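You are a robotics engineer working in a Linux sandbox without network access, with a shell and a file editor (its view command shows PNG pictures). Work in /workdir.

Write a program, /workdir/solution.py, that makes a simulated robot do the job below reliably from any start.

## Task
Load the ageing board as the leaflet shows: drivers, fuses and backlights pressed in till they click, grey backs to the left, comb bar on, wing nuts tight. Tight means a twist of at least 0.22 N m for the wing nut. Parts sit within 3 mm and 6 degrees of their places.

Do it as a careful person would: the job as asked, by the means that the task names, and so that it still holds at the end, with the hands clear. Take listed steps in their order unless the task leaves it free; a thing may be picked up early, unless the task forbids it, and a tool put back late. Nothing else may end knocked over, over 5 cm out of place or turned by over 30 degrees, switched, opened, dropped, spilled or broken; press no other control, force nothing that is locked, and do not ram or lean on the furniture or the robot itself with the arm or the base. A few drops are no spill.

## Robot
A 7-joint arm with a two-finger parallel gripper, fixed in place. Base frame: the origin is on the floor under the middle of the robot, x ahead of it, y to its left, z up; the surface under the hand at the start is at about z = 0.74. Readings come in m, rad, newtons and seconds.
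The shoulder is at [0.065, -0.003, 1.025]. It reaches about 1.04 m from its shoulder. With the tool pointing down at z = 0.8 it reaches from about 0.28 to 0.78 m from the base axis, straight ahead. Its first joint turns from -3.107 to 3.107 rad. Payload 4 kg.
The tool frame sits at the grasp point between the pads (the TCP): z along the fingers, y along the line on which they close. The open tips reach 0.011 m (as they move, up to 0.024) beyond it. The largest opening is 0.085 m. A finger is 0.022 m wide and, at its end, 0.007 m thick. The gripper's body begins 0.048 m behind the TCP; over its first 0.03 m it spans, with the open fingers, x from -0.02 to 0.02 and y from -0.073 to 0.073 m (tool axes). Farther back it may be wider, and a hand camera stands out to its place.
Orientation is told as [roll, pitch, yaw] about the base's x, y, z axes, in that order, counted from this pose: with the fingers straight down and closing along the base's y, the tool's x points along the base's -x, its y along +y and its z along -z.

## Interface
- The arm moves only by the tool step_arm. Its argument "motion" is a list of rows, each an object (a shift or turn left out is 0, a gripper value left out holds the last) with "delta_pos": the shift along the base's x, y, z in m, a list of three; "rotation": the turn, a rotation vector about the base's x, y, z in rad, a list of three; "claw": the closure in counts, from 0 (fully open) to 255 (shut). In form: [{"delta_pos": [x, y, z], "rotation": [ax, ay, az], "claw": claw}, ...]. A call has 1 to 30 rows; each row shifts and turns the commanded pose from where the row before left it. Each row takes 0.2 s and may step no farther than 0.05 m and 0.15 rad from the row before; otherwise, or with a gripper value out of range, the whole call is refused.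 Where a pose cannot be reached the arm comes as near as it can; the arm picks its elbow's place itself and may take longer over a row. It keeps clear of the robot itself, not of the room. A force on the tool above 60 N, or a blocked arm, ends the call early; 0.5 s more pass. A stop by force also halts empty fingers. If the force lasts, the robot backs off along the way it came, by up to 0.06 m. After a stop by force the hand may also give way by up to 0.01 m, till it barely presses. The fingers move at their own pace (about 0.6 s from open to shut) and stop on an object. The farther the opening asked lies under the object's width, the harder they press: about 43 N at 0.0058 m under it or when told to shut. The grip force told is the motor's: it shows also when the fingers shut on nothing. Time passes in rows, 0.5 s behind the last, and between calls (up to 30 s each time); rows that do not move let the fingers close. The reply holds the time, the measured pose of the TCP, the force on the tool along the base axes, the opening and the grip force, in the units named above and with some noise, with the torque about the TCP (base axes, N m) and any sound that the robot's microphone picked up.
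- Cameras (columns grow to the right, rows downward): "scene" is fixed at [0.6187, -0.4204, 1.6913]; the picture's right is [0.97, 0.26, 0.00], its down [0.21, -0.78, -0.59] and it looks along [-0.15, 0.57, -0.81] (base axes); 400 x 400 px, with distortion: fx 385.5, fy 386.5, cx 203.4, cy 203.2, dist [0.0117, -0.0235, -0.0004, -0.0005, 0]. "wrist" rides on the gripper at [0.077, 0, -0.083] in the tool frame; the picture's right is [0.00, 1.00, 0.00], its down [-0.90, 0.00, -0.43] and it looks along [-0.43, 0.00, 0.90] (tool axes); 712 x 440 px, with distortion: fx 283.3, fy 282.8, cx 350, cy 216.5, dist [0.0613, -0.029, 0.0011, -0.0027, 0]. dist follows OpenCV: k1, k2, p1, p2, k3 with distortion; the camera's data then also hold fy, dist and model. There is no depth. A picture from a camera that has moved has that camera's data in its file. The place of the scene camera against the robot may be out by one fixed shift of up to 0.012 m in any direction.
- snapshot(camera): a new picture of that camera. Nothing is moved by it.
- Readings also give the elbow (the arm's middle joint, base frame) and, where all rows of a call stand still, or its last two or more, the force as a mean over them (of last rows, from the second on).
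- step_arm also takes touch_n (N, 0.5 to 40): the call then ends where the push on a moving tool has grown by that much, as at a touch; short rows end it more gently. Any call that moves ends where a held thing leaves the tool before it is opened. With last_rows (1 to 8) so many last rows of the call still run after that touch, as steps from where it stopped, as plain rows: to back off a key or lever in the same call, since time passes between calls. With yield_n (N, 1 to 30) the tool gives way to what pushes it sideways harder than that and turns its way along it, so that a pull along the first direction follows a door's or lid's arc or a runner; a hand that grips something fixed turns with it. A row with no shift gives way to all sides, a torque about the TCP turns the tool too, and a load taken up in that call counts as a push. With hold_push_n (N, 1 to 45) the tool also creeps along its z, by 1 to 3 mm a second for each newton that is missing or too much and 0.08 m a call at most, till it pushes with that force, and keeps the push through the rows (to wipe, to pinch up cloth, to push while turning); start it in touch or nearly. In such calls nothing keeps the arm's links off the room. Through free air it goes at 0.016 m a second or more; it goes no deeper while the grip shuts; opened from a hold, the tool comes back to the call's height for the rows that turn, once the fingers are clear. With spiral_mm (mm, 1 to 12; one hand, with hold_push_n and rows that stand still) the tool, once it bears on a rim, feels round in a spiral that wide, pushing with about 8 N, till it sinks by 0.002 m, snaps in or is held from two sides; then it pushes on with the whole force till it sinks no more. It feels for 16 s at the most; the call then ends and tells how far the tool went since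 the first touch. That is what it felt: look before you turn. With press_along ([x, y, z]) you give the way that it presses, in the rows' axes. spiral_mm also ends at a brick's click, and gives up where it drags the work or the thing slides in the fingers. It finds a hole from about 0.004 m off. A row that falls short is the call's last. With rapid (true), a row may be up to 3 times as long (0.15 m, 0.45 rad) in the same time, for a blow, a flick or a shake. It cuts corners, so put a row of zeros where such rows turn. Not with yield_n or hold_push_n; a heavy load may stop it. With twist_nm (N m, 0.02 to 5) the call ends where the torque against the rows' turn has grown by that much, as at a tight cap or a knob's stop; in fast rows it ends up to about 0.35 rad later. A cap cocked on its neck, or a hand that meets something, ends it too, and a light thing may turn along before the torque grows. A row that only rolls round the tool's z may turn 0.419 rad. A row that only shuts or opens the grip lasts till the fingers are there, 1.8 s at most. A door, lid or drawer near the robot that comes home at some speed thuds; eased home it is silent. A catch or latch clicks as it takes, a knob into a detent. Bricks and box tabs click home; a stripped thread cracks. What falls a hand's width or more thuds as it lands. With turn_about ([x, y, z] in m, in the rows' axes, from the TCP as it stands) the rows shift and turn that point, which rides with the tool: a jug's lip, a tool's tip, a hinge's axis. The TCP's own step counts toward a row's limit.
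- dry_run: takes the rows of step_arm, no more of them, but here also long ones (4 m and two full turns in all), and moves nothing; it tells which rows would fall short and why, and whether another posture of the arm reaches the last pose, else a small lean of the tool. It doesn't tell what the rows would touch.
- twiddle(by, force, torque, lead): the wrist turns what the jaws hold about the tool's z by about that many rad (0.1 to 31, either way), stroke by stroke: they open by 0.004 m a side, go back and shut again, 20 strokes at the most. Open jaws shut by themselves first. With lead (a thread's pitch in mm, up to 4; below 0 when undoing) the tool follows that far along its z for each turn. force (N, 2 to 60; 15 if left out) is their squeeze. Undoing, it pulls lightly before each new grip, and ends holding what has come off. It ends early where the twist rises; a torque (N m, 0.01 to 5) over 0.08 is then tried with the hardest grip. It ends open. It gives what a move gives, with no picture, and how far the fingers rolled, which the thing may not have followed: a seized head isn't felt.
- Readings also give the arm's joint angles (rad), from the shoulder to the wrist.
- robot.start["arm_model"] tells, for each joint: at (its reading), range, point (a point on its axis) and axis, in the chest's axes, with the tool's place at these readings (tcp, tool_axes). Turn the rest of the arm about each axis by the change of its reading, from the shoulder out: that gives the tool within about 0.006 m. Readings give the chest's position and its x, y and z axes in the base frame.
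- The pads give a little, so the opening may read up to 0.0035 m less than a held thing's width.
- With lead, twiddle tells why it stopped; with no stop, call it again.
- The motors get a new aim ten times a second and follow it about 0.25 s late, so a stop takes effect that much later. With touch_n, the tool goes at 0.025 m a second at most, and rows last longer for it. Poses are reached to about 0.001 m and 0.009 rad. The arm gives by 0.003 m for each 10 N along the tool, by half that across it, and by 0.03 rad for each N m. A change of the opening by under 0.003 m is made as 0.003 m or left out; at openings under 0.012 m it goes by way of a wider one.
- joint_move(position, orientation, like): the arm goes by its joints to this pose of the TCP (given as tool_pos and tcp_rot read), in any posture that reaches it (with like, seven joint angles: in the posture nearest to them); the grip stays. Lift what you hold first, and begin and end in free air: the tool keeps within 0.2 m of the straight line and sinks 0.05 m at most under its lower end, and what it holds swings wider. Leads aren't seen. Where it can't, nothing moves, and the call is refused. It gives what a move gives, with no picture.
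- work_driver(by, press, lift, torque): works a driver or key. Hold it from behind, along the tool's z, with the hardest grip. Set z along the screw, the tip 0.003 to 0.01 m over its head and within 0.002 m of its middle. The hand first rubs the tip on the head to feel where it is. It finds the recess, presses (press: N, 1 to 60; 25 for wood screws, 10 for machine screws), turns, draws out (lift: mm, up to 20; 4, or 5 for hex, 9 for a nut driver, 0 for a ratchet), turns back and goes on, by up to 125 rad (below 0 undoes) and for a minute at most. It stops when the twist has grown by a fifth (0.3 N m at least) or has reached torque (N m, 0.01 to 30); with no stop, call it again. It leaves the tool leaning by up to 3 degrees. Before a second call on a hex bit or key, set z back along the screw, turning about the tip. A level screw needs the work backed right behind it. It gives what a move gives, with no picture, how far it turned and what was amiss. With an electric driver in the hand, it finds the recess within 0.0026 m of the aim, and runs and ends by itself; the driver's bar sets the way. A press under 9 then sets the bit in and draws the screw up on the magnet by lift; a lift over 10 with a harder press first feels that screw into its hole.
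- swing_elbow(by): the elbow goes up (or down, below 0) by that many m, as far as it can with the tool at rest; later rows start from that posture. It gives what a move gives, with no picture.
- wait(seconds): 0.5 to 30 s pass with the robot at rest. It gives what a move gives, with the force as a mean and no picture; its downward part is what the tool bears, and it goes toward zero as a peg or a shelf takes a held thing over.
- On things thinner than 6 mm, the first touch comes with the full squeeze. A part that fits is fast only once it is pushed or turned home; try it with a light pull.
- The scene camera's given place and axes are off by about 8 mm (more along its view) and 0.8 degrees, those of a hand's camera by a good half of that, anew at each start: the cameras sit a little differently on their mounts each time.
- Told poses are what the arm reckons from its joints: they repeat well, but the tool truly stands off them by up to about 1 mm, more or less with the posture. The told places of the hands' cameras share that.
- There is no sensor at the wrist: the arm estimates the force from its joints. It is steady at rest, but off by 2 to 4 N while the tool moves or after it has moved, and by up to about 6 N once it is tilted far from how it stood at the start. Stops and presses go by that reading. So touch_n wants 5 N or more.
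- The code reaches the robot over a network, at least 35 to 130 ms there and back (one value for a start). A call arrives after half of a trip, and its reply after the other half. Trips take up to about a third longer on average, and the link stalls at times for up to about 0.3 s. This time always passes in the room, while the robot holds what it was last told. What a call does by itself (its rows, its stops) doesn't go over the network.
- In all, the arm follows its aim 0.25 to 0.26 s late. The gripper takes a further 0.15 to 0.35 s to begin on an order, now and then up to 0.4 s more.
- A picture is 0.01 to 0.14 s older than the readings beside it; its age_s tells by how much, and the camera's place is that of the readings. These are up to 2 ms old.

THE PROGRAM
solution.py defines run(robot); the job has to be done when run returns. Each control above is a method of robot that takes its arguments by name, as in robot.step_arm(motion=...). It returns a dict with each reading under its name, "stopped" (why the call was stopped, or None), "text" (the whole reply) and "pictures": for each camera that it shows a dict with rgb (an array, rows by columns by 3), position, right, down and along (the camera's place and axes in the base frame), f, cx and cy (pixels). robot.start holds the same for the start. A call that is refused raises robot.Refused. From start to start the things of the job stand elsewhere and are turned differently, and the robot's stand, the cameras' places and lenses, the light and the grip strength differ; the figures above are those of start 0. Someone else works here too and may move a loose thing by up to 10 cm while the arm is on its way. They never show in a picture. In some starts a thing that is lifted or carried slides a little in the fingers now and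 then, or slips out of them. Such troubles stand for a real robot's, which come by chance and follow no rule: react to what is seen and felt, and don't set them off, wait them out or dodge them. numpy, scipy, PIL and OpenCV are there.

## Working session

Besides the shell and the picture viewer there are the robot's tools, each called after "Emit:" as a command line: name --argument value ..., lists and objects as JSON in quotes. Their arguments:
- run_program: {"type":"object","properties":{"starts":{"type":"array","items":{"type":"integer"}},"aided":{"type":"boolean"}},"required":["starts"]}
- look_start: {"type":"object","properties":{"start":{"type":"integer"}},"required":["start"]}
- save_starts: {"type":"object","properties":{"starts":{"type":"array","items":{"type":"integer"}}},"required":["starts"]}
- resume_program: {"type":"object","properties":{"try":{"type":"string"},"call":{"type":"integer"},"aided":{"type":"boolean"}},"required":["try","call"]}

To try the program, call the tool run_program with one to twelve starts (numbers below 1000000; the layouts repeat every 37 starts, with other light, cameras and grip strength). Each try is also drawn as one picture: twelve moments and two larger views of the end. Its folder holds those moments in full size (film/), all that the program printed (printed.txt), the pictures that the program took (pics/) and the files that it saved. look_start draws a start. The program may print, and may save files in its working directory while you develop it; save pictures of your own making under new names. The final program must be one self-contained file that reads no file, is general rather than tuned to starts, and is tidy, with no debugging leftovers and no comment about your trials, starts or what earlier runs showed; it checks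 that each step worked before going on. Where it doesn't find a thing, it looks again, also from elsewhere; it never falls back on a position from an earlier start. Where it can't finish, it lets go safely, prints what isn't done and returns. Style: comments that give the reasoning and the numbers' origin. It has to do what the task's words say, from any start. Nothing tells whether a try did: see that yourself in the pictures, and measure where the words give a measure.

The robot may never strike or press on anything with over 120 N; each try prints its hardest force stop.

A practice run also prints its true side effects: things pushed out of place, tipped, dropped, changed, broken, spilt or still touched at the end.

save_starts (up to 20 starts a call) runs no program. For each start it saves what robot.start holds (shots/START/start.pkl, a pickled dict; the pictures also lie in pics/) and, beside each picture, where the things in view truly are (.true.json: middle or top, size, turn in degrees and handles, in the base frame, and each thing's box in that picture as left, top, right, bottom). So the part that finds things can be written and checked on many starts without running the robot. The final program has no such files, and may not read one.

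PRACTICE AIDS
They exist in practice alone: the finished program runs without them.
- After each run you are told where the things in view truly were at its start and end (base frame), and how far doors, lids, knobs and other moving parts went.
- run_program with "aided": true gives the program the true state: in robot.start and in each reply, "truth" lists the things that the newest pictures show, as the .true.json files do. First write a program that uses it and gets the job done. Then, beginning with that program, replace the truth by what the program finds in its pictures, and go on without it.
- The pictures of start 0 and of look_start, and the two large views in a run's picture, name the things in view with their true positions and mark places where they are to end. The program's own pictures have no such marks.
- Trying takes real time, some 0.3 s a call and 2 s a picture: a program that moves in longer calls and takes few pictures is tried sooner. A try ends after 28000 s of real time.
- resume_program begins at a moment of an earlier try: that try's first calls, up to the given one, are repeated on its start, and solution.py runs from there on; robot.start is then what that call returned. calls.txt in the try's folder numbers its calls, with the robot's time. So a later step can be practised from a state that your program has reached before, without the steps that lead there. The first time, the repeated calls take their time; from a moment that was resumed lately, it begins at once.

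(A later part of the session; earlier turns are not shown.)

```bash
cd /workdir && cat src/60_plan.py src/70_eyes.py
```

```text
# ---------------------------------------------------------------- ways and grasps

class Mover:
    """Takes the hand, and what it holds, from pose to pose without touching anything."""

    def __init__(self, arm, bench):
        self.arm, self.bench = arm, bench

    def possible(self, pose, hand, obstacles, strain=0.6):
        """Whether the arm reaches the pose without much strain, and it and `hand` are clear there."""
        if hand.at(pose).meets(obstacles):
            return False
        kinematics = self.arm.kinematics
        q = kinematics.posture(pose)
        return q is not None and kinematics.strain(q) < strain and not kinematics.forearm(q).meets(obstacles)

    def way(self, start, goal, hand, strain=2.5):
        """The lowest sweep from over the start to over the goal that keeps 12 mm from everything.
        Nothing overhangs, so the way straight up from a clear pose is clear too."""
        obstacles = self.bench.obstacles(margin=0).grown(12 * MM)
        for height in (0, 0.07, 0.11, 0.15, 0.2, 0.26, 0.33, 0.4):
            poses = sweep(*(p.raised(max(0, self.bench.table + height - p.p[2])) for p in (start, goal)))
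            if (not any(hand.at(p).meets(obstacles) for p in poses)
                    and (not strain or all(self.possible(p, hand, obstacles, strain) for p in poses[::-2]))):
                return poses
        return None

    def go(self, goal, opening=None, load=Boxes.around()):
        arm = self.arm
        hand = hand_boxes(arm.width) + hand_boxes(opening or arm.width) + load
        # If there is no direct way, the hand goes by way of an easy pose half way round. On the way
        # there the strain only gets less.
        out = level(level(arm.aim.p) + level(goal.p))
        easy = Pose(0.48 * out + UP * (self.bench.table + 0.3), hand_axes(out))
        ways = [self.way(arm.aim, goal, hand)]
        if ways[0] is None:
            ways = [self.way(arm.aim, easy, hand, strain=None), self.way(easy, goal, hand)]
        if None in ways:
            raise Trouble("there is no clear way for the hand")
        # Each leg is a call of its own, since the arm cuts corners within a call.
        for way in ways:
            if way[0].p[2] > arm.aim.p[2] + MM:
                arm.move(way[0])
            arm.move(*way[1:], opening=opening)
        if arm.aim.p[2] > goal.p[2] + 2 * MM:
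            arm.move(goal)


class Grasp(namedtuple("Grasp", "cost hand width opening")):
    """hand: the tool's pose in the part's frame. opening: of the fingers before and after the grip."""

    def holds(self, kind):
        """Whether both pads bear on the part with more than their very rim, and nothing else of the
        hand touches it."""
        part = kind.boxes.at(self.hand.inv())
        pads = hand_boxes(self.width)[[0, 4]].grown(mm(-3, 0.7, -1.5))
        return (pads[[0]].meets(part) and pads[[1]].meets(part)
                and not hand_boxes(self.width)[:8].grown(-0.7 * MM * EY).meets(part)
                and not hand_boxes(self.width)[8:].meets(part.grown(2 * MM)))


class Grasps(list):
    """The grasps of a part that rests in one way, with their costs and axes as arrays. Makeshift
    grasps take it by an end or by its upper edge; they do for getting it out of a tight spot."""

    # With more lean the camera (below 0) or the wrist (above 0) would touch the table.
    LEANS = np.arange(-40, 66, 5) * DEG

    def __init__(self, kind, pose, floor, makeshift=False):
        for rank, (axis, width, point, bite) in enumerate(kind.grips + kind.spare_grips * makeshift):
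            centre = pose(point)
            bite = min(bite, centre[2] - floor - 1.2 * MM)
            axes = np.unique(np.round([s * twin.R @ axis for twin in kind.twins for s in (1, -1)], 6) + 0.0, axis=0)
            axes = [y for y in axes @ pose.R.T if abs(y[2]) < np.sin(50 * DEG)]
            for y, lean, share in itertools.product(axes, self.LEANS[::1 + makeshift], (1, 0.7, 0.45)[:3 - 2 * makeshift]):
                R = hand_axes(np.cross(y, -UP), lean)
                R = turn(turn_onto(R[:, 1], y)) @ R
                # A leaning pad (22 mm wide) holds with its lower corner, which goes `bite` deep.
                sin = abs(np.sin(lean))
                x = max(0, 11 * MM - share * bite * sin) * min(1, 2 * sin)
                depth = (share * bite - (11 * MM - x) * sin) / np.cos(lean)
                tool = pose_with(R, [-np.sign(lean) * x, 0, tip_reach(width) - depth], centre)
                for aside, up in itertools.product((0, -6, 6, -12, 12), (0, 3, 6, 9)) if makeshift else [(0, 0)]:
                    hand = pose.inv() @ tool.shifted((aside * level(np.cross(y, UP)) + up * rising(tool)) * MM)
                    cost = 0.8 * min(rank, 2) + 1 - share + 0.08 * abs(aside) + 0.15 * up
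                    wide, narrow = (Grasp(cost + extra, hand, width, max(width + gap, 14 * MM))
                                    for extra, gap in ((0, 10 * MM), (0.4, 5.5 * MM)))
                    if depth > 0.2 * MM and wide.holds(kind):
                        self += [narrow] if makeshift else [wide, narrow]
        self.at_home = 0.0      # added to the costs at the slot, once it is known which grasps work there
        self.costs = np.array([grasp.cost for grasp in self])
        self.axes = np.array([grasp.hand.R for grasp in self]).reshape(-1, 3, 3)
        self.points = np.array([grasp.hand.p for grasp in self]).reshape(-1, 3)

    def efforts(self, pose, kinematics):
        """For each grasp of the part at this pose, a quick figure that is least with the fingers down,
        the camera on the side away from the robot and the elbow half bent; infinite if out of the question."""
        _, y, z = (pose.R @ self.axes).transpose(2, 1, 0)
        yaw = np.arctan2(y[0], -y[1])
        lean = np.arctan2(z[0] * np.cos(yaw) + z[1] * np.sin(yaw), -z[2])
        stretch = np.abs(np.linalg.norm(pose(self.points) - WRIST * z.T - kinematics.points[1], axis=1) - 0.5)
        yaw = np.abs(wrap(yaw - bearing(pose.p)))
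        fair = (np.abs(y[2]) < 0.77) & (np.abs(lean - self.LEANS.mean()) < 58 * DEG) & (stretch < 0.22) & (yaw < 2.8)
        return np.where(fair, lean ** 2 + 8 * y[2] ** 2 + 0.1 * yaw ** 2 + (stretch / 0.22) ** 12, np.inf)


class Planner:
    """Finds how to take a part and where to put it, so that it gets to its slot in the end.

    The fingers close along a level line, and the hand leans about that line. A part that lies
    on its side is taken with a lean one way and stood up with a lean the other way. If that
    cannot be done in one go, the part is first put on a free spot, turned as is handier.
    """

    def __init__(self, mover, part, home):
        self.mover, self.bench, self.part, self.kind, self.home = mover, mover.bench, part, part.kind, home
        self.obstacles, self.verdicts = self.bench.obstacles(but=part), {}

    def works(self, grasp, pose):
        """Whether the hand can be in this grasp of the part at this pose, and can rise from there."""
        key = grasp, pose.p.tobytes(), pose.R.tobytes()
        if key not in self.verdicts:
            tool, hand = pose @ grasp.hand, hand_boxes(grasp.opening) + hand_boxes(grasp.width)
            self.verdicts[key] = (self.mover.possible(tool, hand, self.obstacles)
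                                  and not hand.at(tool.shifted(0.015 * rising(tool))).meets(self.obstacles)
                                  and self.mover.possible(tool.shifted(0.035 * rising(tool)).raised(0.065), hand,
                                                          self.obstacles, strain=1.5))
        return self.verdicts[key]

    def options(self, grasps, pose, goal):
        """The cost of each grasp for taking the part from the pose to each twin of the goal."""
        ends = [goal @ twin for twin in self.kind.twins]
        efforts = np.array([grasps.efforts(p, self.mover.arm.kinematics) for p in (pose, *ends)])
        costs = grasps.costs + efforts[0] + efforts[1:]
        if goal is self.home:
            costs[:, -grasps.axes[:, 2, 2] < np.cos(self.kind.slant)] = np.inf
            costs += grasps.at_home
        return ends, costs

    def transfer(self, grasps, pose, goal):
        """The easiest grasp that works at both ends, and the twin that it leads to; or None."""
        ends, costs = self.options(grasps, pose, goal)
        for flat in np.argsort(costs, axis=None)[:np.isfinite(costs).sum()]:
            grasp, end = grasps[flat % len(grasps)], ends[flat // len(grasps)]
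            if self.works(grasp, pose) and self.works(grasp, end):
                return grasp, end
        return None

    def stages(self):
        """Poses to let the part go in on the free spots, each with the pose it then rests in and
        its grasps there. A nut falls onto its foot from a tilt of up to 30 degrees, as its middle
        is then still over it."""
        kind, stages, spots = self.kind, [], self.bench.free_spots(self.part)
        for rest in kind.rests:
            grasps = Grasps(kind, kind.resting(rest, np.zeros(3)), 0)
            ends, costs = self.options(grasps, self.home, self.home)
            grasps.at_home = np.array([[0 if cost < np.inf and self.works(grasp, end) else np.inf
                                        for grasp, cost in zip(grasps, row)] for end, row in zip(ends, costs)])
            tilts = (0, 12, 24) if kind is NUT and rest[2, 2] > 0.99 else (0,)
            for spot, yaw, tilt in itertools.product(spots, range(0, 360, 30), tilts):
                R = turn(UP * (bearing(spot) + yaw * DEG)) @ rest
                stages.append((kind.resting(R @ turn(EX * tilt * DEG), spot), kind.resting(R, spot), grasps, tilt / 8))
        return stages

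    def search(self, grasps, pose, regrasps):
        """The first step of a way home with so many regrasps, or None."""
        if not regrasps:
            return self.transfer(grasps, pose, self.home)
        ranked = []
        for release, rest, onward, cost in self.stages:
            cost += self.options(grasps, pose, release)[1].min(initial=np.inf)
            if regrasps == 1:
                cost += self.options(onward, rest, self.home)[1].min(initial=np.inf)
            ranked.append((cost, release, rest, onward))
        for cost, release, rest, onward in sorted(ranked, key=lambda r: r[0])[:60]:
            step = cost < np.inf and self.transfer(grasps, pose, release)
            if step and self.search(onward, rest, regrasps - 1):
                return step
        return None

    def plan(self, chance):
        """The next grasp, the pose to take the part to, and whether that is its home. `chance` (0 or more)
        shuffles the grasps' order by that much, so that a grasp that has failed is not tried for ever."""
        pose = self.part.pose
        for makeshift in (False, True):
            grasps = Grasps(self.kind, pose, self.bench.under(self.part.middle)[2], makeshift)
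            grasps.costs += chance * np.random.random(len(grasps))
            for regrasps in range(makeshift, 3):
                step = self.search(grasps, pose, regrasps)
                if step:
                    return *step, regrasps == 0
                grasps.costs[[not self.works(grasp, pose) for grasp in grasps]] = np.inf
        return None


# ---------------------------------------------------------------- looking

class Eyes:
    """Takes pictures with the hand camera, and finds and measures things in them."""

    # Sight lines in the tool frame that pass the open fingers: one for a single picture, and three
    # that are about 45 degrees apart for measuring in depth.
    AHEAD = [unit([-0.2, 0, 1])]
    TRIPLE = [unit([0.05, 0.45, 1]), unit([-0.5, 0, 1]), unit([0.05, -0.45, 1])]
    # Points to look at (board frame) that cover the table as far as the arm reaches.
    SURVEY = [(-0.3, -0.12), (-0.5, 0), (-0.25, 0.1), (0, 0.1), (0, -0.12), (0.22, -0.12), (0.22, 0.12),
              (0.42, 0.12), (0.42, -0.12)]

    def __init__(self, mover):
        self.mover, self.arm, self.bench = mover, mover.arm, mover.bench
        self.mount, self.gain = Pose(), np.ones(3)

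    def shoot(self):
        """A picture, balanced by the table top: exposure and colour cast change between pictures."""
        picture = self.arm.robot.snapshot(camera="wrist")["pictures"]["wrist"]
        colours = np.asarray(picture["rgb"], float)[::3, ::3, :3].reshape(-1, 3)
        r, g, b = (colours * self.gain).T
        teal = (g > 1.5 * r) & (b > 0.72 * g) & (b < 1.1 * g) & (g > 25)
        if teal.mean() > 0.04:
            self.gain = TABLE_COLOUR / np.median(colours[teal], axis=0)
        return View(picture, hand_boxes(self.arm.width)[:9].at(self.arm.pose), self.gain, self.mount)

    def viewpoints(self, point, lines, heights, sides=(0, 40, -40, 80, -80, 120, -120),
                   leans=(15, 25, 35, 45, 5, -10), part=None):
        """Poses, all turned alike, from which the camera sees the point along each of the lines.
        Poses with something else in the way are taken only if there are no others."""
        obstacles, hand = self.bench.obstacles(margin=0).grown(12 * MM), hand_boxes(FULL_OPEN)
        screens = self.bench.known(but=part).grown(6 * MM) if self.bench.leaflet else Boxes.around()
        screens = screens[screens.p[:, 2] + screens.extent()[:, 2] > point[2] + 0.04].planes()
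        for hidden, height, side, lean in itertools.product((0, 1, 3), heights, sides, leans):
            R = hand_axes(heading(bearing(point) + side * DEG), lean * DEG)
            eyes = [point + sight * height / sight[2] for sight in lines @ R.T]
            poses = [pose_with(R, CAMERA, eye) for eye in eyes]
            if (sum(blocked(eye, point[None], screens)[0] for eye in eyes) <= hidden
                    and all(self.mover.possible(pose, hand, obstacles) for pose in poses)):
                return poses
        return []

    def look(self, point, lines, heights, **options):
        views = []
        for pose in self.viewpoints(point, lines, heights, **options):
            self.mover.go(pose, FULL_OPEN)
            views.append(self.shoot())
        return views

    def scan(self, height, shift=(0, 0)):
        """Pictures from all over the table."""
        return [view for x, y in self.SURVEY for view in
                self.look(self.bench.board([x + shift[0], y + shift[1], -0.02]), self.AHEAD, [height, 0.42])]

    def map_table(self, views):
        self.bench.map_specks(views, flat_pose(self.bench.board.p, bearing(self.bench.board.x)), 0.7, 0.4)

    def feel_board(self):
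        """Pictures can hardly tell a lower board from a camera that sits lower on the hand, so the
        board's height is taken from a light touch on a bare part of it."""
        arm, bench = self.arm, self.bench
        point = bench.board(mm(0, -15, 0))
        tool = Pose(point + UP * tip_reach(0), hand_axes(bench.board.y))
        self.mover.go(tool.raised(8 * MM), MM)
        arm.lower(tool.p[2] - 6 * MM, 6)
        rise = arm.pose.p[2] - tool.p[2]
        arm.move(tool.raised(0.03))
        if abs(rise) < 5 * MM:
            bench.board = bench.board.raised(rise)
        return abs(rise) < 5 * MM

    def survey(self):
        """Finds the fixtures, calibrates the camera on the board, and maps the loose things."""
        arm, bench = self.arm, self.bench
        arm.move(arm.aim.raised(max(0, bench.table + 0.4 - arm.aim.p[2])), opening=FULL_OPEN)
        arm.joint_move(self.viewpoints(np.array([0.55, 0.1, bench.table]), self.AHEAD, [0.55])[0])
        views = [self.shoot()]
        others = [(0.5, -0.3), (0.35, 0.45), (0.6, 0.2)]
        while not bench.find_board(views[-1:]):
            if not others:
                raise Trouble("the board was not found")
            views += self.look(np.array([*others.pop(), bench.table]), self.AHEAD, [0.5])
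        views += self.scan(0.42)
        if not bench.find_surroundings(views):
            bench.leaflet = None
            views += self.scan(0.48, (-0.1, 0.05))
            if not bench.find_surroundings(views):
                raise Trouble("the parts' holders were not found")
        bench.take_stock(views)
        # The camera's seat shows only between views in which the hand is turned very differently.
        for side, leans in ((-90, (45, 35, 25)), (-90, (-10, 0)), (0, (20,)), (90, (-10, 0)), (90, (45, 35, 25))):
            sides = [(bearing(bench.board.y) - bearing(bench.board.p)) / DEG + side]
            views += self.look(bench.board.p, self.AHEAD, [0.22, 0.26, 0.3], sides=sides, leans=leans)
        self.mount = bench.calibrate(views, 5)
        bench.take_stock(views)
        if self.feel_board():
            self.mount = bench.calibrate(views, 0.02)
        bench.fit_surroundings(views, (8, 5, 3, 2))
        bench.take_stock(views)
        self.map_table(views)

    # Loose parts.

    def match(self, views, part, guesses, heap=()):
        """Fits the part's model from each guess, and narrows the guesses down. Returns the best pose
        and its score: the share of its outline that lies on edges, less a little for specks of the
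        heap that it leaves unexplained."""
        kind, screens = part.kind, self.bench.known(but=part)
        screens = screens[span(screens.p - guesses[0].p) < 0.25]
        for keep, shift, swing, reaches in ((10, (5, 5, 2), (4, 4, 8), (9, 5)), (3, (2, 2, 2), (6, 6, 5), (5, 4, 3)),
                                            (1, (1, 1, 1), (3, 3, 3), (3, 2))):
            fits = []
            for guess in guesses:
                pose, score = fit_pose(views, kind.model, guess, shift, swing, reaches, kind.middle,
                                       screens=screens, spacing=max(3, 60 * kind.radius))
                if len(heap):
                    score -= 0.5 * (1 - kind.boxes.at(pose).grown(5 * MM).holds(heap + 7 * MM * UP).mean())
                fits.append((score, pose))
            fits = sorted(fits, key=lambda f: -f[0])[:keep]
            guesses = [pose for _, pose in fits]
        return fits[0]

    def sightings(self, views, part, point):
        """What the views may show at the point, as (score, pose, part); the quickest tests come first."""
        bench, size = self.bench, part.kind.radius + 0.07
        if part.likely and span(part.likely(part.kind.middle) - point) < 0.01:
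            yield *self.match(views, part, [part.likely]), part
        # Any of the missing parts, lying flat on a heap of specks of its colour.
        bench.map_specks(views, flat_pose(point), size, size)
        for other in {(p.kind, p.colour): p for p in [*bench.parts, part] if p.pose is None}.values():
            for heap in [h for h in bench.heaps(other) if span(h.mean(0) - point) < other.kind.radius + 0.01][:1]:
                long_way = bearing(np.linalg.eigh(np.cov(heap[:, :2].T))[1][:, 1])
                yield *self.match(views, other, other.kind.lying(bench.under(heap.mean(0)), long_way), heap), other
        # The part itself, further off or propped up on something.
        guesses = bench.tumbled(views, part, point)[:120]
        if guesses:
            flat = part.kind.lying(bench.under(guesses[0](part.kind.middle)), bearing(guesses[0].z))
            yield *self.match(views, part, flat + guesses), part

    def examine(self, part, point):
        """Looks closely at a point where the part may be, and enters whichever missing part is there."""
        heights = np.array([0.17, 0.21, 0.26, 0.32]) + max(0, part.kind.radius - 0.09)
        views, best = self.look(point, self.TRIPLE, heights, part=part), (0,)
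        for score, pose, other in self.sightings(views, part, point) if views else ():
            if other.kind is DRIVER and lamp_colour(colour_at(views, pose([DRIVER.middle]))) != other.colour:
                continue
            best = max(best, (score, other, pose), key=lambda sighting: sighting[0])
            if score > 0.78:
                break
        # The right model has 0.65 to 1 of its outline on edges; a wrong one mostly has under 0.5.
        if best[0] > 0.55:
            self.bench.enter(*best[1:])

    def find(self, part):
        """Looks for a part: where it is likely to be, at specks of its colour, and then, from
        nearer and from other places, over the whole table again."""
        if part.likely:
            self.examine(part, part.likely(part.kind.middle))
        for height, shift in ((None, None), (0.36, (0.03, 0.03)), (0.28, (-0.06, -0.03)), (0.28, (0.1, 0.08))):
            if part.pose is None and height:
                self.map_table(self.scan(height, shift))
            tried = []
            while part.pose is None and len(tried) < 6:
                points = [heap.mean(0) for heap in self.bench.heaps(part)]
                points = [p for p in points if all(span(p - t) > 0.015 for t in tried)]
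                if not points:
                    break
                tried.append(points[0])
                self.examine(part, points[0] + 7 * MM * UP)
        return part.pose is not None

    # Measuring from one picture.

    def refit(self, view, part):
        """The part's pose and the share of its outline that the view bears out. One picture tells
        little about depth and tilt, so these are held to what is known; only in its holder may a
        part lean either way on its foot."""
        pivot, axes, swing, leans = part.kind.middle, np.eye(3), (0.3, 0.3, 0.7), (0,)
        if part.kind.play and not part.measured:
            pivot, axes, swing, leans = np.zeros(3), part.pose.R, (part.kind.play / 2, 0.1, 1), (0, -1, 1)
        return max((fit_pose([view], part.kind.model, part.pose @ Pose(R=turn(EX * lean * part.kind.play * DEG)),
                             (1.5, 1.5, 0.4), swing, (8, 5, 3, 2), pivot, axes, screens=self.bench.known(but=part))
                    for lean in leans), key=lambda f: f[1])

    def board_near(self, view, slot, load):
        """The board's pose as it looks from here. This takes out the arm's own error, which is up
        to 1 mm and changes with its posture."""
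        bench = self.bench
        screens = Boxes.join([load] + [p.kind.boxes.at(p.pose) for p in bench.parts if p.pose])
        pose, share = fit_pose([view], BOARD.model, bench.board, (1, 1, 0.5), (0.05, 0.05, 0.15), (5, 3, 2),
                               slot.pose.p * [1, 1, 0], screens=screens, spacing=5)
        return pose if share > 0.4 else bench.board

    def in_hand(self, view, kind, held):
        """The held part's pose in the tool frame. It can have slid down between the pads, or, less
        likely, turned between them. The greater the change, the better it has to fit the picture."""
        if kind is BAR:     # its ends are out of view, and its sides alone tell nothing new
            return held
        tool = self.arm.pose
        pads, fits = tool([0, 0, tip_reach(self.arm.width) - 5 * MM]), [(0.3, tool @ held)]
        for slid, turned in itertools.product((0, 2, 4, 6, 9, 12, -3), (0, -7, 7, -14, 14)):
            guess = (tool @ held).shifted(-slid * MM * rising(tool)).turned(tool.y * turned * DEG, pads)
            pose, share = fit_pose([view], kind.model, guess, (0.7, 0.3, 0.7), (0.4, 2 if turned else 0.7, 0.3),
                                   (4, 3, 2), guess.inv()(pads), tool.R)
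            fits.append((share - 0.04 * (slid != 0) - 0.01 * abs(slid) - 0.15 * (turned != 0) - 0.005 * abs(turned), pose))
        return tool.inv() @ max(fits, key=lambda f: f[0])[1]
```

```bash
cd /workdir && cat src/80_job.py; cat exp/dbg.py; cat mk.sh ev.sh mv.sh; cat exp/dev.py exp/cases.py exp/t22.py exp/sub.py
```

```text
# ---------------------------------------------------------------- the job

class Job:
    HOVER = 0.035       # the hand takes its last picture this far over a grasp
    CLEAR = 0.012       # and a held part's foot is then this far over its socket or stud

    def __init__(self, robot):
        self.arm, self.bench = Arm(robot), Bench()
        self.mover = Mover(self.arm, self.bench)
        self.eyes = Eyes(self.mover)
        self.undone = ["the whole job"]
        # The part in the hand, its grasp, its pose in the tool frame, and where it came from.
        self.part = self.grasp = self.held = self.origin = None

    # Taking and leaving parts.

    def pick(self, part, grasp):
        arm, kind = self.arm, part.kind
        for _ in range(2):
            hover = (part.pose @ grasp.hand).raised(self.HOVER)
            # The bar's place along its length shows only at an end, so the camera goes over one.
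            aside = hover.shifted(level(hover.x) * 0.075).raised(0.02)
            if kind is BAR and self.mover.possible(aside, hand_boxes(grasp.opening), self.bench.obstacles()):
                hover = aside
            self.mover.go(hover, grasp.opening)
            pose, share = self.eyes.refit(self.eyes.shoot(), part)
            if share < 0.35:
                raise Trouble(f"the {kind.name} is not where it was")
            moved, part.pose = np.linalg.norm(pose(kind.middle) - part.middle), pose
            if moved < 3 * MM:
                break
        tool = part.pose @ grasp.hand
        if span(tool.p - arm.aim.p) > 0.01:
            self.mover.go(tool.raised(self.HOVER))
        arm.move(tool.raised(self.HOVER - 0.01))
        if arm.lower(tool.p[2], 12) > 2.5 * MM:
            raise Trouble(f"something keeps the fingers off the {kind.name}")
        arm.grip(0)
        # Closing centres the part between the pads and squares it to them.
        held = arm.pose.inv() @ part.pose
        centre = held(grasp.hand([0, 0, tip_reach(grasp.width)]))
        held = held.turned(turn_onto(held.R @ grasp.hand.y, EY), centre).shifted(-EY * centre[1])
        self.part, self.grasp, self.held, self.origin = part, grasp, held, part.pose
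        part.doubt(part.pose)
        self.check_grip()
        arm.move(arm.aim.raised(0.04), step=0.012)      # the deepest holder is 25 mm deep
        self.check_grip()

    def check_grip(self):
        if abs(self.arm.width - self.grasp.width) > min(2.5 * MM, self.grasp.width / 2):
            raise Trouble(f"the {self.part.kind.name} is not in the fingers as it should be")

    def carry(self, pose):
        """Brings the held part to the pose."""
        self.mover.go(pose @ self.held.inv(), load=self.part.kind.boxes.at(self.held).grown(2 * MM))
        self.check_grip()

    def let_go(self, pose):
        """Opens the fingers and lifts them off the part, which is now at the pose."""
        self.arm.ease_off()
        self.arm.grip(self.grasp.opening)
        self.part.pose, self.part = pose, None
        self.arm.move(self.arm.aim.raised(self.HOVER), step=0.015)

    def sink(self, tool, slack, spiral=3):
        """Lowers the held part till it rests. Where it catches more than `slack` over the tool's
        pose, on the top of a stud or on the shoulder under its thread, it feels round for the hole."""
        above = np.inf
        while True:
            before, above = above, self.arm.lower(tool.p[2] - 4 * MM, 7) - 4 * MM
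            if above < slack or above > before - 2 * MM:
                return above < slack
            self.arm.press(10, spiral_mm=spiral)

    def set_down(self, pose):
        """Puts the held part down at the pose, by feel."""
        part = self.part
        self.carry(pose.raised(0.035))
        self.held = self.eyes.in_hand(self.eyes.shoot(), part.kind, self.held)
        tool = pose @ self.held.inv()
        self.arm.move(tool.raised(0.028))
        self.sink(tool, 6 * MM)
        self.let_go(pose)
        part.doubt(pose)

    def recover(self, part):
        """Frees the hand after a trouble. A part that it still holds goes back where it came from."""
        arm, bench = self.arm, self.bench
        arm.ease_off()
        if self.part:
            now = arm.pose @ self.held
            lifted = np.linalg.norm(now.p - self.origin.p) > 5 * MM
            if lifted and arm.width > 1.5 * MM:
                self.grasp = self.grasp._replace(width=arm.width, opening=max(self.grasp.opening, arm.width + 6 * MM))
                return self.set_down(self.origin)
            part.doubt(part.kind.resting(now.R, bench.under(now(part.kind.middle))) if lifted else self.origin)
            self.part = None
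            arm.grip(max(self.grasp.opening, arm.width + 6 * MM))
        elif part.pose:
            part.doubt(part.pose)
        arm.move(arm.aim.raised(self.HOVER), step=0.015)

    # Fitting parts.

    def line_up(self, slot, home):
        """Holds the part just over its slot, by a picture of both. Returns the part's home and the
        tool's pose there."""
        eyes, kind = self.eyes, slot.kind
        self.carry(home.raised(slot.depth + self.CLEAR))
        view = eyes.shoot()
        self.held = eyes.in_hand(view, kind, self.held)
        board = eyes.board_near(view, slot, kind.boxes.at(self.arm.pose @ self.held))
        tool = board @ self.bench.board.inv() @ home @ self.held.inv()
        self.arm.move(tool.raised(slot.depth + 4 * MM))
        return tool

    def enter(self, tool, slot):
        """Lowers the part into its socket or onto its stud; if it lands on the rim, it feels round.
        Returns whether it got past the rim."""
        arm, rim = self.arm, tool.p[2] + slot.depth - 0.8 * MM
        arm.lower(max(tool.p[2], rim - 9 * MM), 8)
        if arm.pose.p[2] > rim:
            arm.press(12, spiral_mm=3)
        return arm.pose.p[2] < rim

    def plug(self, tool, slot):
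        """Presses harder step by step till the part clicks."""
        self.arm.sounds = ""
        if self.enter(tool, slot):
            for force in (20, 30, 38, 45):
                if not self.clicked() and self.arm.pose.p[2] > tool.p[2] - MM:
                    self.arm.press(force)
        return self.clicked() and self.arm.pose.p[2] < tool.p[2] + 2.5 * MM

    def clicked(self):
        return "snap" in self.arm.sounds or "click" in self.arm.sounds

    def slide_on(self, tool, slot):
        """A tube or the bar goes down the studs till it rests."""
        if not self.sink(tool, 4 * MM):
            return False
        if slot.kind is BAR:
            # One end may still sit on a stud's shoulder, 3 mm high; a wiggle under a light push frees it.
            wiggle = [self.arm.aim.nudged([*mm(1.5 * np.sin(t), 1.5 * np.sin(1.5 * t), 0), 0, 0, 0.012 * np.sin(2.5 * t)])
                      for t in np.linspace(0, 4 * np.pi, 29)[1:]]
            self.arm.press(5, self.arm.path(wiggle))
            self.arm.press(10)
        return True

    def screw_on(self, tool, slot):
        """Starts the nut on its thread, and runs it down in half turns till it is tight."""
        arm = self.arm
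        if not self.enter(tool, slot):
            return False
        seat, height = (tool @ self.held).p, arm.pose.p[2] - tool.p[2]
        # The first turn is made as it is held, with a light push, as far as the wrist goes.
        arm.press(6, arm.roll_rows(-150 * DEG - wrap(stance(tool)[0] - bearing(seat)), 0.14))
        arm.ease_off()
        # From then on the pads take the 16 mm hub, with the wings between them so that it cannot slip.
        self.grasp = self.grasp._replace(width=16 * MM, opening=48 * MM)
        axes = hand_axes(heading(bearing(seat) + 120 * DEG))
        for stroke in range(1, 25):     # about 12 are needed
            left = height - stroke * PITCH / 2
            back = (bearing(axes[:, 0]) - stance(arm.aim)[0]) % (2 * np.pi)
            arm.rows([{"claw": arm.claw(self.grasp.opening)}, arm.STILL] + arm.roll_rows(back, 0.4))
            arm.move(Pose(seat + UP * (max(left, 0) + 3.5 * MM + tip_reach(16 * MM)), axes))
            arm.grip(0)
            if self.half_turn():
                return True
        return False

    def half_turn(self):
        """Turns the nut clockwise by half a turn, unless it gets tight. Returns whether it did."""
        arm = self.arm
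        end = stance(arm.aim)[0] - np.pi
        while (left := wrap(stance(arm.aim)[0] - end - 1) + 1) > 0.1:
            if arm.roll(-left, twist_nm=0.3) and self.tighten():
                return True
        return False

    def tighten(self):
        """Turns on in small steps and reads the twist at rest after each. A reading is off by up to
        0.15 N m, so the mean of three has to reach twice the 0.22 N m that count as tight."""
        arm, twists = self.arm, []
        for _ in range(25):
            arm.rows(arm.roll_rows(-0.04, 0.05) + [arm.STILL] * 2)
            twists.append(arm.reply["wrist_torque"][2])
            if sum(twists[-3:]) / 3 > 2 * 0.22:
                return True
            if len(twists) >= 5 and sum(twists[-3:]) / 3 < 0.2:     # the stop was only noise
                break
        return False

    def install(self, slot, home):
        part, arm = self.part, self.arm
        method = {TUBE: self.slide_on, BAR: self.slide_on, NUT: self.screw_on}.get(slot.kind, self.plug)
        for _ in range(3):
            tool = self.line_up(slot, home)
            if method(tool, slot):
                self.check_grip()
                self.let_go(home)
                self.eyes.refit(self.eyes.shoot(), part)
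                part.fitted = True
                return
            arm.ease_off()
            arm.move(arm.aim.raised(tool.p[2] + slot.depth + self.CLEAR - arm.aim.p[2]), step=0.01)
        raise Trouble(f"the {slot.name} does not go in")

    def load(self, slot):
        """Brings a part of the right kind and colour to the slot."""
        spare = [p for p in self.bench.parts if (p.kind, p.colour, p.fitted) == (slot.kind, slot.colour, False)]
        if not spare:
            raise Trouble(f"there is no part for the {slot.name}")
        part, trouble = min(spare, key=lambda p: p.pose is None), Trouble("it takes too many regrasps")
        for _ in range(9):
            if part.pose is None and not self.eyes.find(part):
                raise Trouble(f"the {slot.name} was not found")
            try:
                grasp, goal, is_home = Planner(self.mover, part, self.bench.board @ slot.pose).plan()
                self.pick(part, grasp)
                if is_home:
                    return self.install(slot, goal)
                self.set_down(goal)
            except Trouble as error:
                trouble = error
                self.recover(part)
        raise trouble

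    def work(self):
        self.eyes.survey()
        slots = leaflet_steps(self.bench.zone_colours)
        self.undone = [slot.name for slot in slots]
        for part in self.bench.parts:
            if part.pose is None:
                self.eyes.find(part)
        for slot in slots:
            self.load(slot)
            self.undone.remove(slot.name)

    def finish(self):
        """Puts back whatever is still held, and takes the hand up out of the way."""
        if self.part:
            self.recover(self.part)
        self.arm.move(self.arm.aim.raised(max(0, self.bench.table + 0.25 - self.arm.aim.p[2])))


def run(robot):
    job = Job(robot)
    for step in (job.work, job.finish):
        try:
            step()
        except Trouble as trouble:
            print(f"Stopped: {trouble}.")
    print("Not done: " + ", ".join(job.undone) if job.undone else "The board is loaded.")


# ---- development logging (not part of the final program)
import pickle, time, traceback
np.set_printoptions(suppress=True, precision=2, linewidth=200)
_F=open('log.txt','w'); LOG=[]; _N=[0]; _T0=time.process_time(); JOB=[None]
def note(*a):
    print(*a,file=_F); _F.flush()
def pp(P): return 'None' if P is None else '%s %s'%(np.round(P.p*1e3,1),np.round(Rotation.from_matrix(P.R).as_euler('ZYX',degrees=True),1))
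import warnings; warnings.filterwarnings('ignore',message='Gimbal')
def _st(o):
    if isinstance(o,Pose): return ('Pose',o.p,o.R)
    return o
_call=Arm.call
def _dbg(self,name,**a):
    s=_call(self,name,**a); r=self.reply; _N[0]+=1
    known=('mean force','time_s','tool_pos','tcp_rot','contact_force','wrist_torque','width','grasp_force','joint angles','elbow','chest','joints allow')
    extra=[l[:200] for l in r['text'].split('\n') if not l.startswith(known)]
    extra=[('touch' if 'changed by as much as was asked' in l else l) for l in extra]
    e=(self.pose.p-self.aim.p)*1e3; er=turn_between(self.aim.R,self.pose.R)/DEG
    note('    #%d %s%s t=%.0f p=%s e=%s er=%s F=%s Tz=%s w=%.1f'%(_N[0],len(a['motion']) if 'motion' in a else name,{k:v for k,v in a.items() if k not in('motion','position','orientation','like','press_along')} or '',r['time_s'],np.round(np.array(r['tool_pos'])*1e3,1),e.round(1),er.round(1),self.force,r['wrist_torque'][2],r['width']*1e3),extra or '')
    return s
Arm.call=_dbg
class _Rob:
    def __init__(s,r): s._r=r
    def __getattr__(s,k): return getattr(s._r,k)
    def snapshot(s,**k):
        r=s._r.snapshot(**k); _N[0]+=1; s.truth=r.get('truth'); return r
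_shoot=Eyes.shoot
def _sh(self):
    v=_shoot(self); v.n=_N[0]; v.truth=self.arm.robot.truth
    b=self.bench; j=JOB[0]
    LOG.append(dict(n=v.n,gain=self.gain,mount=_st(self.mount),tool=_st(self.arm.pose),width=self.arm.width,truth=v.truth,q=self.arm.reply['joint angles'],
        fix=[_st(x) for x in (b.board,b.plate,b.rack,b.leaflet)],table=b.table,rim=b.rim,zones=b.zone_colours,specks=(b.specks.astype('f4'),b.speck_colours.astype('i1')),
        parts=[(p.kind.name,p.colour,_st(p.pose),p.fitted) for p in b.parts],held=(j.part.kind.name,_st(j.held)) if j.part else None))
    note('    #%d picture'%v.n)
    return v
Eyes.shoot=_sh
WORD={'driver':'driver','fuse':'fuse','backlight':'backlight','spacer tube':'tube','comb bar':'comb','wing nut':'nut'}
def vs(view,kind,pose):
    ts=[t for t in (view.truth or []) if WORD[kind.name] in t['name']]
    if not ts or pose is None: return ''
    t=min(ts,key=lambda t:np.linalg.norm(np.array(t['centre'])-pose(kind.middle)))
    return 'TRUTH %s d=%s tilt %s/%.0f yaw %s'%(t['name'][:9],((np.array(t['centre'])-pose(kind.middle))*1e3).round(1),t['tilt'],pose.tilt/DEG,t['yaw'])
def _wrap(cls,name,after=None,before=None):
    f=getattr(cls,name)
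    def g(*a,**k):
        if before: note(before(*a,**k))
        t=time.process_time()
        try: r=f(*a,**k)
        except Trouble as e:
            note('  !! %s.%s: %r'%(cls.__name__,name,e)); raise
        if after: note(after(r,*a,**k),'(%.1fs)'%(time.process_time()-t))
        return r
    setattr(cls,name,g)
_wrap(Bench,'calibrate',lambda r,s,v,h:'CAL mount %s board %s'%(pp(r),pp(s.board)))
_wrap(Eyes,'survey',lambda r,s:'SURVEY %s specks %d cards %s'%([pp(s.bench.board.inv()@x) for x in (s.bench.plate,s.bench.rack,s.bench.leaflet)],len(s.bench.specks),[p.colour[0]+('' if p.pose.y@s.bench.board.x<0 else '!') for p in s.bench.parts if p.kind is CARD]))
_wrap(Eyes,'match',lambda r,s,v,p,g,h=():'  match #%d %s %s g=%d n=%d score %.2f %s %s'%(v[0].n,p.colour,p.kind.name,len(g),len(h),r[0],pp(r[1]),vs(v[-1],p.kind,r[1])))
_wrap(Eyes,'examine',before=lambda s,p,pt,*a,**k:'  examine for %s %s at %s'%(p.colour,p.kind.name,(pt*1e3).round()))
_wrap(Eyes,'refit',lambda r,s,v,p,*a,**k:'  refit #%d %s share %.2f moved %s rot %s %s'%(v.n,p.kind.name,r[1],((r[0](p.kind.middle)-p.middle)*1e3).round(1),(turn_between(p.pose.R,r[0].R)/DEG).round(1),vs(v,p.kind,r[0])))
_wrap(Eyes,'board_near',lambda r,s,v,slot,l:'  board_near #%d d=%s'%(v.n,(((r@slot.pose).p-(s.bench.board@slot.pose).p)*1e3).round(1)))
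_wrap(Eyes,'in_hand',lambda r,s,v,k,h:'  in_hand #%d foot d(tool)=%s rot %s shares %.2f/%.2f %s'%(v.n,((r.p-h.p)*1e3).round(1),(turn_between(h.R,r.R)/DEG).round(1),_SH[-35],max(_SH[-35:]),vs(v,k,s.arm.pose@r)))
_SH=[]; _fp=fit_pose
def fit_pose(*a,**k):
    r=_fp(*a,**k); _SH.append(r[1]); return r
def _plan(r,s):
    g,end,ish=r; a=s.part.pose@g.hand; b=end@g.hand
    return '  plan %s w=%.0f open=%.0f pick yaw %.0f lean %.0f -> %s yaw %.0f lean %.0f at %s tilt %.0f hand %s'%(s.kind.name,g.width*1e3,g.opening*1e3,wrap(stance(a)[0]-bearing(a.p))/DEG,stance(a)[1]/DEG,'HOME' if ish else 'stage',wrap(stance(b)[0]-bearing(b.p))/DEG,stance(b)[1]/DEG,(end.p*1e3).round(),end.tilt/DEG,(g.hand.p*1e3).round(1))
_wrap(Planner,'plan',_plan)
_wrap(Job,'load',before=lambda s,slot:'== %s'%slot.name)
_wrap(Job,'pick'); _wrap(Job,'install'); _wrap(Mover,'go')
_wrap(Job,'line_up',lambda r,s,*a:'  line_up tool home %s'%(r.p*1e3).round(1))
for _m in ('plug','slide_on','screw_on'): _wrap(Job,_m,lambda r,s,tool,slot:'  seat %s %s d=%s'%(slot.name,r,((s.arm.pose.p-tool.p)*1e3).round(1)))
_init=Job.__init__
def _ji(self,robot):
    _init(self,_Rob(robot)); JOB[0]=self
Job.__init__=_ji
_run=run
def run(robot):
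    try: _run(robot)
    except Exception:
        note(traceback.format_exc()); print(traceback.format_exc()[-600:])
    note('END cpu %.0f'%(time.process_time()-_T0))
    pickle.dump(LOG,open('log.pkl','wb'))
_wrap(Eyes,'feel_board',lambda r,s:'FEEL %s %.1f'%(r,s.bench.board.p[2]*1e3))
_wrap(Job,'recover',lambda r,s,p:'  recovered likely %s'%pp(p.likely))
_wrap(Job,'set_down')
_wrap(Job,'tighten',lambda r,s:'  tighten %s'%r)
#!/bin/sh
# mk.sh [extra files]: development build with logging
cd /workdir && cat src/*.py exp/dbg.py "$@" > solution.py && python -m pyflakes solution.py 2>/dev/null | head; python -m py_compile solution.py
#!/bin/sh
# ev.sh run from-pattern [width]: events only
sed -n "/$2/,\$p" /workdir/runs/$1/log.txt | grep -v "^    #" | sed 's/ ([0-9].[0-9]s)//; s/  */ /g' | cut -c1-${3:-170}
#!/bin/sh
# mv.sh run from to: all lines between two call numbers
sed -n "/^    #$2 /,/^    #$3 /p" /workdir/runs/$1/log.txt | grep -v picture | sed 's/ er=\[[^]]*\]//; s/ ([0-9].[0-9]s)//; s/  */ /g; s/hold_push_n/push/; s/; the commanded pose is now the measured one//' | cut -c1-${4:-200}
import pickle,glob,sys,time
for f in sorted(glob.glob('/workdir/src/*.py')): exec(compile(open(f).read(),f,'exec'))
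np.set_printoptions(suppress=True,linewidth=170,precision=3)
@functools.lru_cache(None)
def loadlog(run): return pickle.load(open(f'/workdir/runs/{run}/log.pkl','rb'))
def rpose(r): return Pose(r['tool_pos'],Rotation.from_euler('xyz',r['tcp_rot']).as_matrix()@TOOL_DOWN)
def mkview(l,gain=1,mount=Pose()): return View(l[1],hand_boxes(l[2]['width'])[:9].at(rpose(l[2])),gain,mount)
def draw(view,model,pose,s=2,crop=None,col=(0,0,255),im=None,screens=Boxes.around(),mid=None):
    if im is None: im=cv2.resize(np.clip(view.rgb[:,:,::-1],0,255).astype('u1'),None,fx=s,fy=s,interpolation=cv2.INTER_CUBIC)
    pts,_,_=model.outline(view,pose,screens,1.0)
    for p in view.pixels(pose(pts)):
        q=np.rint((p+0.5)*s-0.5).astype(int)
        if 0<=q[0]<im.shape[1] and 0<=q[1]<im.shape[0]: im[q[1],q[0]]=col
    if crop:
        c=(view.pixels(pose(model.start.mean(0) if mid is None else mid))*s).astype(int); im=cv2.copyMakeBorder(im,crop,crop,crop,crop,0)
        c=np.clip(c,0,[im.shape[1]-2*crop,im.shape[0]-2*crop]); im=im[c[1]:c[1]+2*crop,c[0]:c[0]+2*crop]
    return im
def montage(ims,cols,out='/workdir/v/a.png'):
    ims=[cv2.cvtColor(i,cv2.COLOR_GRAY2BGR) if i.ndim==2 else i for i in ims]
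    h=max(i.shape[0] for i in ims); w=max(i.shape[1] for i in ims)
    ims=[cv2.copyMakeBorder(i,0,h-i.shape[0],0,w-i.shape[1],0) for i in ims]
    cols=min(cols,len(ims))
    while len(ims)%cols: ims.append(np.zeros_like(ims[0]))
    cv2.imwrite(out,np.vstack([np.hstack(ims[i:i+cols]) for i in range(0,len(ims),cols)]))
def pp(P): return '%s %s'%(np.round(P.p*1e3,1),np.round(Rotation.from_matrix(P.R).as_euler('ZYX',degrees=True),1))
import warnings; warnings.filterwarnings('ignore',message='Gimbal')
import json
from PIL import Image
KINDS={k.name:k for k in (DRIVER,FUSE,CARD,TUBE,BAR,NUT)}
def _ps(o): return None if o is None else Pose(o[1],o[2])
def entry(run,n):
    return [e for e in loadlog(run) if e['n']<=n][-1]
@functools.lru_cache(None)
def _pics(run): return [(f[:-5],json.load(open(f))) for f in sorted(glob.glob(f'/workdir/runs/{run}/pics/*_wrist.json'))[1:]]
def picture(run,n):
    L=loadlog(run); k=[e['n'] for e in L].index(n); P=_pics(run)
    f,d=P[k] if len(P)==len(L) else min(P,key=lambda p:np.linalg.norm(p[1]['position']-_ps(L[k]['tool'])(CAMERA)))
    assert np.linalg.norm(d['position']-_ps(L[k]['tool'])(CAMERA))<0.003
    return dict(d,rgb=np.array(Image.open(f+'.png').convert('RGB')))
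def view_of(run,e,mount=None):
    if isinstance(e,int): e=entry(run,e)
    v=View(picture(run,e['n']),hand_boxes(e['width'])[:9].at(_ps(e['tool'])),e['gain'],mount or _ps(e['mount'])); v.n=e['n']; v.truth=e['truth']; return v
class FakeRobot:
    class Refused(Exception): pass
    def __init__(s,k=0): s.start=pickle.load(open(f'/workdir/shots/{k}/start.pkl','rb'))
def state(run,n):
    e=entry(run,n); j=Job(FakeRobot()); b=j.bench
    b.board,b.plate,b.rack,b.leaflet=map(_ps,e['fix']); b.table=e['table']; b.rim=e['rim']; b.zone_colours=e['zones']
    b.specks,b.speck_colours=e['specks'][0].astype(float),e['specks'][1].astype(int)
    for name,col,pose,fit_ in e['parts']:
        p=Part(KINDS[name],col,_ps(pose)); p.fitted=fit_; b.parts.append(p)
    t=_ps(e['tool']); j.arm.aim=t; j.arm.reply=dict(j.arm.reply,tool_pos=t.p,tcp_rot=Rotation.from_matrix(t.R@TOOL_DOWN).as_euler('xyz'),width=e['width'])
    j.eyes.mount=_ps(e['mount'])
    if e['held']: j.held=_ps(e['held'][1])
    return j
def bgr(v,s=1): return cv2.resize(np.clip(v.rgb[:,:,::-1],0,255).astype('u1'),None,fx=s,fy=s,interpolation=cv2.INTER_AREA if s<1 else cv2.INTER_CUBIC)
exec(open('/workdir/exp/cases.py').read())
import re
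def cases(runs,what):
    out=[]
    for run in runs:
        col=None
        for l in open(f'/workdir/runs/{run}/log.txt'):
            if l.startswith('=='): col='purple' if 'fuse' in l else 'blue' if 'comb' in l else next((c for c in COLOURS if c in l),'white'); kind=next(k for k in KINDS.values() if k.name in l); done=False
            if l.startswith('  seat') and 'True' in l: done=True
            m=re.match(r'  %s #(\d+)'%what,l)
            if m and not done: out.append((run,int(m[1]),kind,col))
    return out
def tdiff(v,kind,pose):
    W={'driver':'driver','fuse':'fuse','backlight':'backlight','spacer tube':'tube','comb bar':'comb','wing nut':'nut'}
    ts=[t for t in (v.truth or []) if W[kind.name] in t['name']]
    if not ts: return None,None
    t=min(ts,key=lambda t:np.linalg.norm(np.array(t['centre'])-pose(kind.middle)))
    d=(np.array(t['centre'])-pose(kind.middle))*1e3
    return (d,t) if np.linalg.norm(d)<25 else (None,None)
def crop(v,p,r=45,s=4):
    c=(v.pixels(np.asarray(p))).astype(int); im=cv2.copyMakeBorder(bgr(v),r,r,r,r,0); c=np.clip(c,0,[711,439])
    return cv2.resize(im[c[1]:c[1]+2*r,c[0]:c[0]+2*r],None,fx=s,fy=s,interpolation=cv2.INTER_CUBIC)
def runs_of(*nums): return sorted(d.split('/')[-1] for n in nums for d in glob.glob('/workdir/runs/%03d_start*'%n))
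exec(open('/workdir/exp/dev.py').read())
def show(r,p):
    if not r: return None
    g,end,ish=r; a=p.pose@g.hand; b=end@g.hand
    return 'w=%.0f c=%.1f pick yaw %.0f lean %.0f roll %.0f -> %s lean %.0f hand %s'%(g.width*1e3,g.cost,wrap(stance(a)[0]-bearing(a.p))/DEG,stance(a)[1]/DEG,np.arcsin(a.y[2])/DEG,'HOME' if ish else 'stage',stance(b)[1]/DEG,(g.hand.p*1e3).round(1))
if __name__=='__main__':
  for run,col in (('022_start2','white'),('022_start5','green'),('022_start6','green')):
    L=loadlog(run); j=state(run,L[-1]['n']); b=j.bench
    p=[p for p in b.parts if p.kind is DRIVER and p.colour==col][0]
    ns=[e['n'] for e in L]; views=[view_of(run,n) for n in ns[-3:]]
    import re
    l=[l for l in open(f'/workdir/runs/{run}/log.txt') if 'revisit driver' in l][-1]; x=[float(t) for t in re.findall(r'-?\d+\.\d*',l)]
    p.pose=Pose(np.array(x[:3])*MM,Rotation.from_euler('ZYX',x[3:6],degrees=True).as_matrix())
    slot=[s for s in leaflet_steps(b.zone_colours) if s.kind is DRIVER and s.colour==col][0]
    t=time.time(); print(run,show(Planner(j.mover,p,b.board@slot.pose).plan(0),p),time.time()-t)
  run='022_start22'; ns=[e['n'] for e in loadlog(run)]; k=ns.index(287); j=state(run,287); b=j.bench
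  p=[p for p in b.parts if p.kind is FUSE and p.pose is None][0]; p.likely=Pose([.4435,-.4564,.7444],turn(UP*-88*DEG))
  views=[view_of(run,n) for n in ns[k:k+3]]; t=time.time()
  for sc,pose,o in j.eyes.sightings(views,p,p.likely(FUSE.middle)): print('%.2f'%sc,pp(pose),tdiff(views[0],FUSE,pose)[0],pose.tilt/DEG,time.time()-t)
  p.pose=pose; slot=leaflet_steps(b.zone_colours)[4]
  t=time.time(); print(run,show(Planner(j.mover,p,b.board@slot.pose).plan(0),p),time.time()-t)
def sub(f,a,b):
    f='/workdir/'+f; s=open(f).read(); assert s.count(a)==1,(f,a,s.count(a)); open(f,'w').write(s.replace(a,b))
def between(f,a,z,b):
    f='/workdir/'+f; s=open(f).read(); assert s.count(a)==1,(f,a,s.count(a)); i=s.index(a); k=s.index(z,i) if z else len(s); open(f,'w').write(s[:i]+b+s[k:])
```

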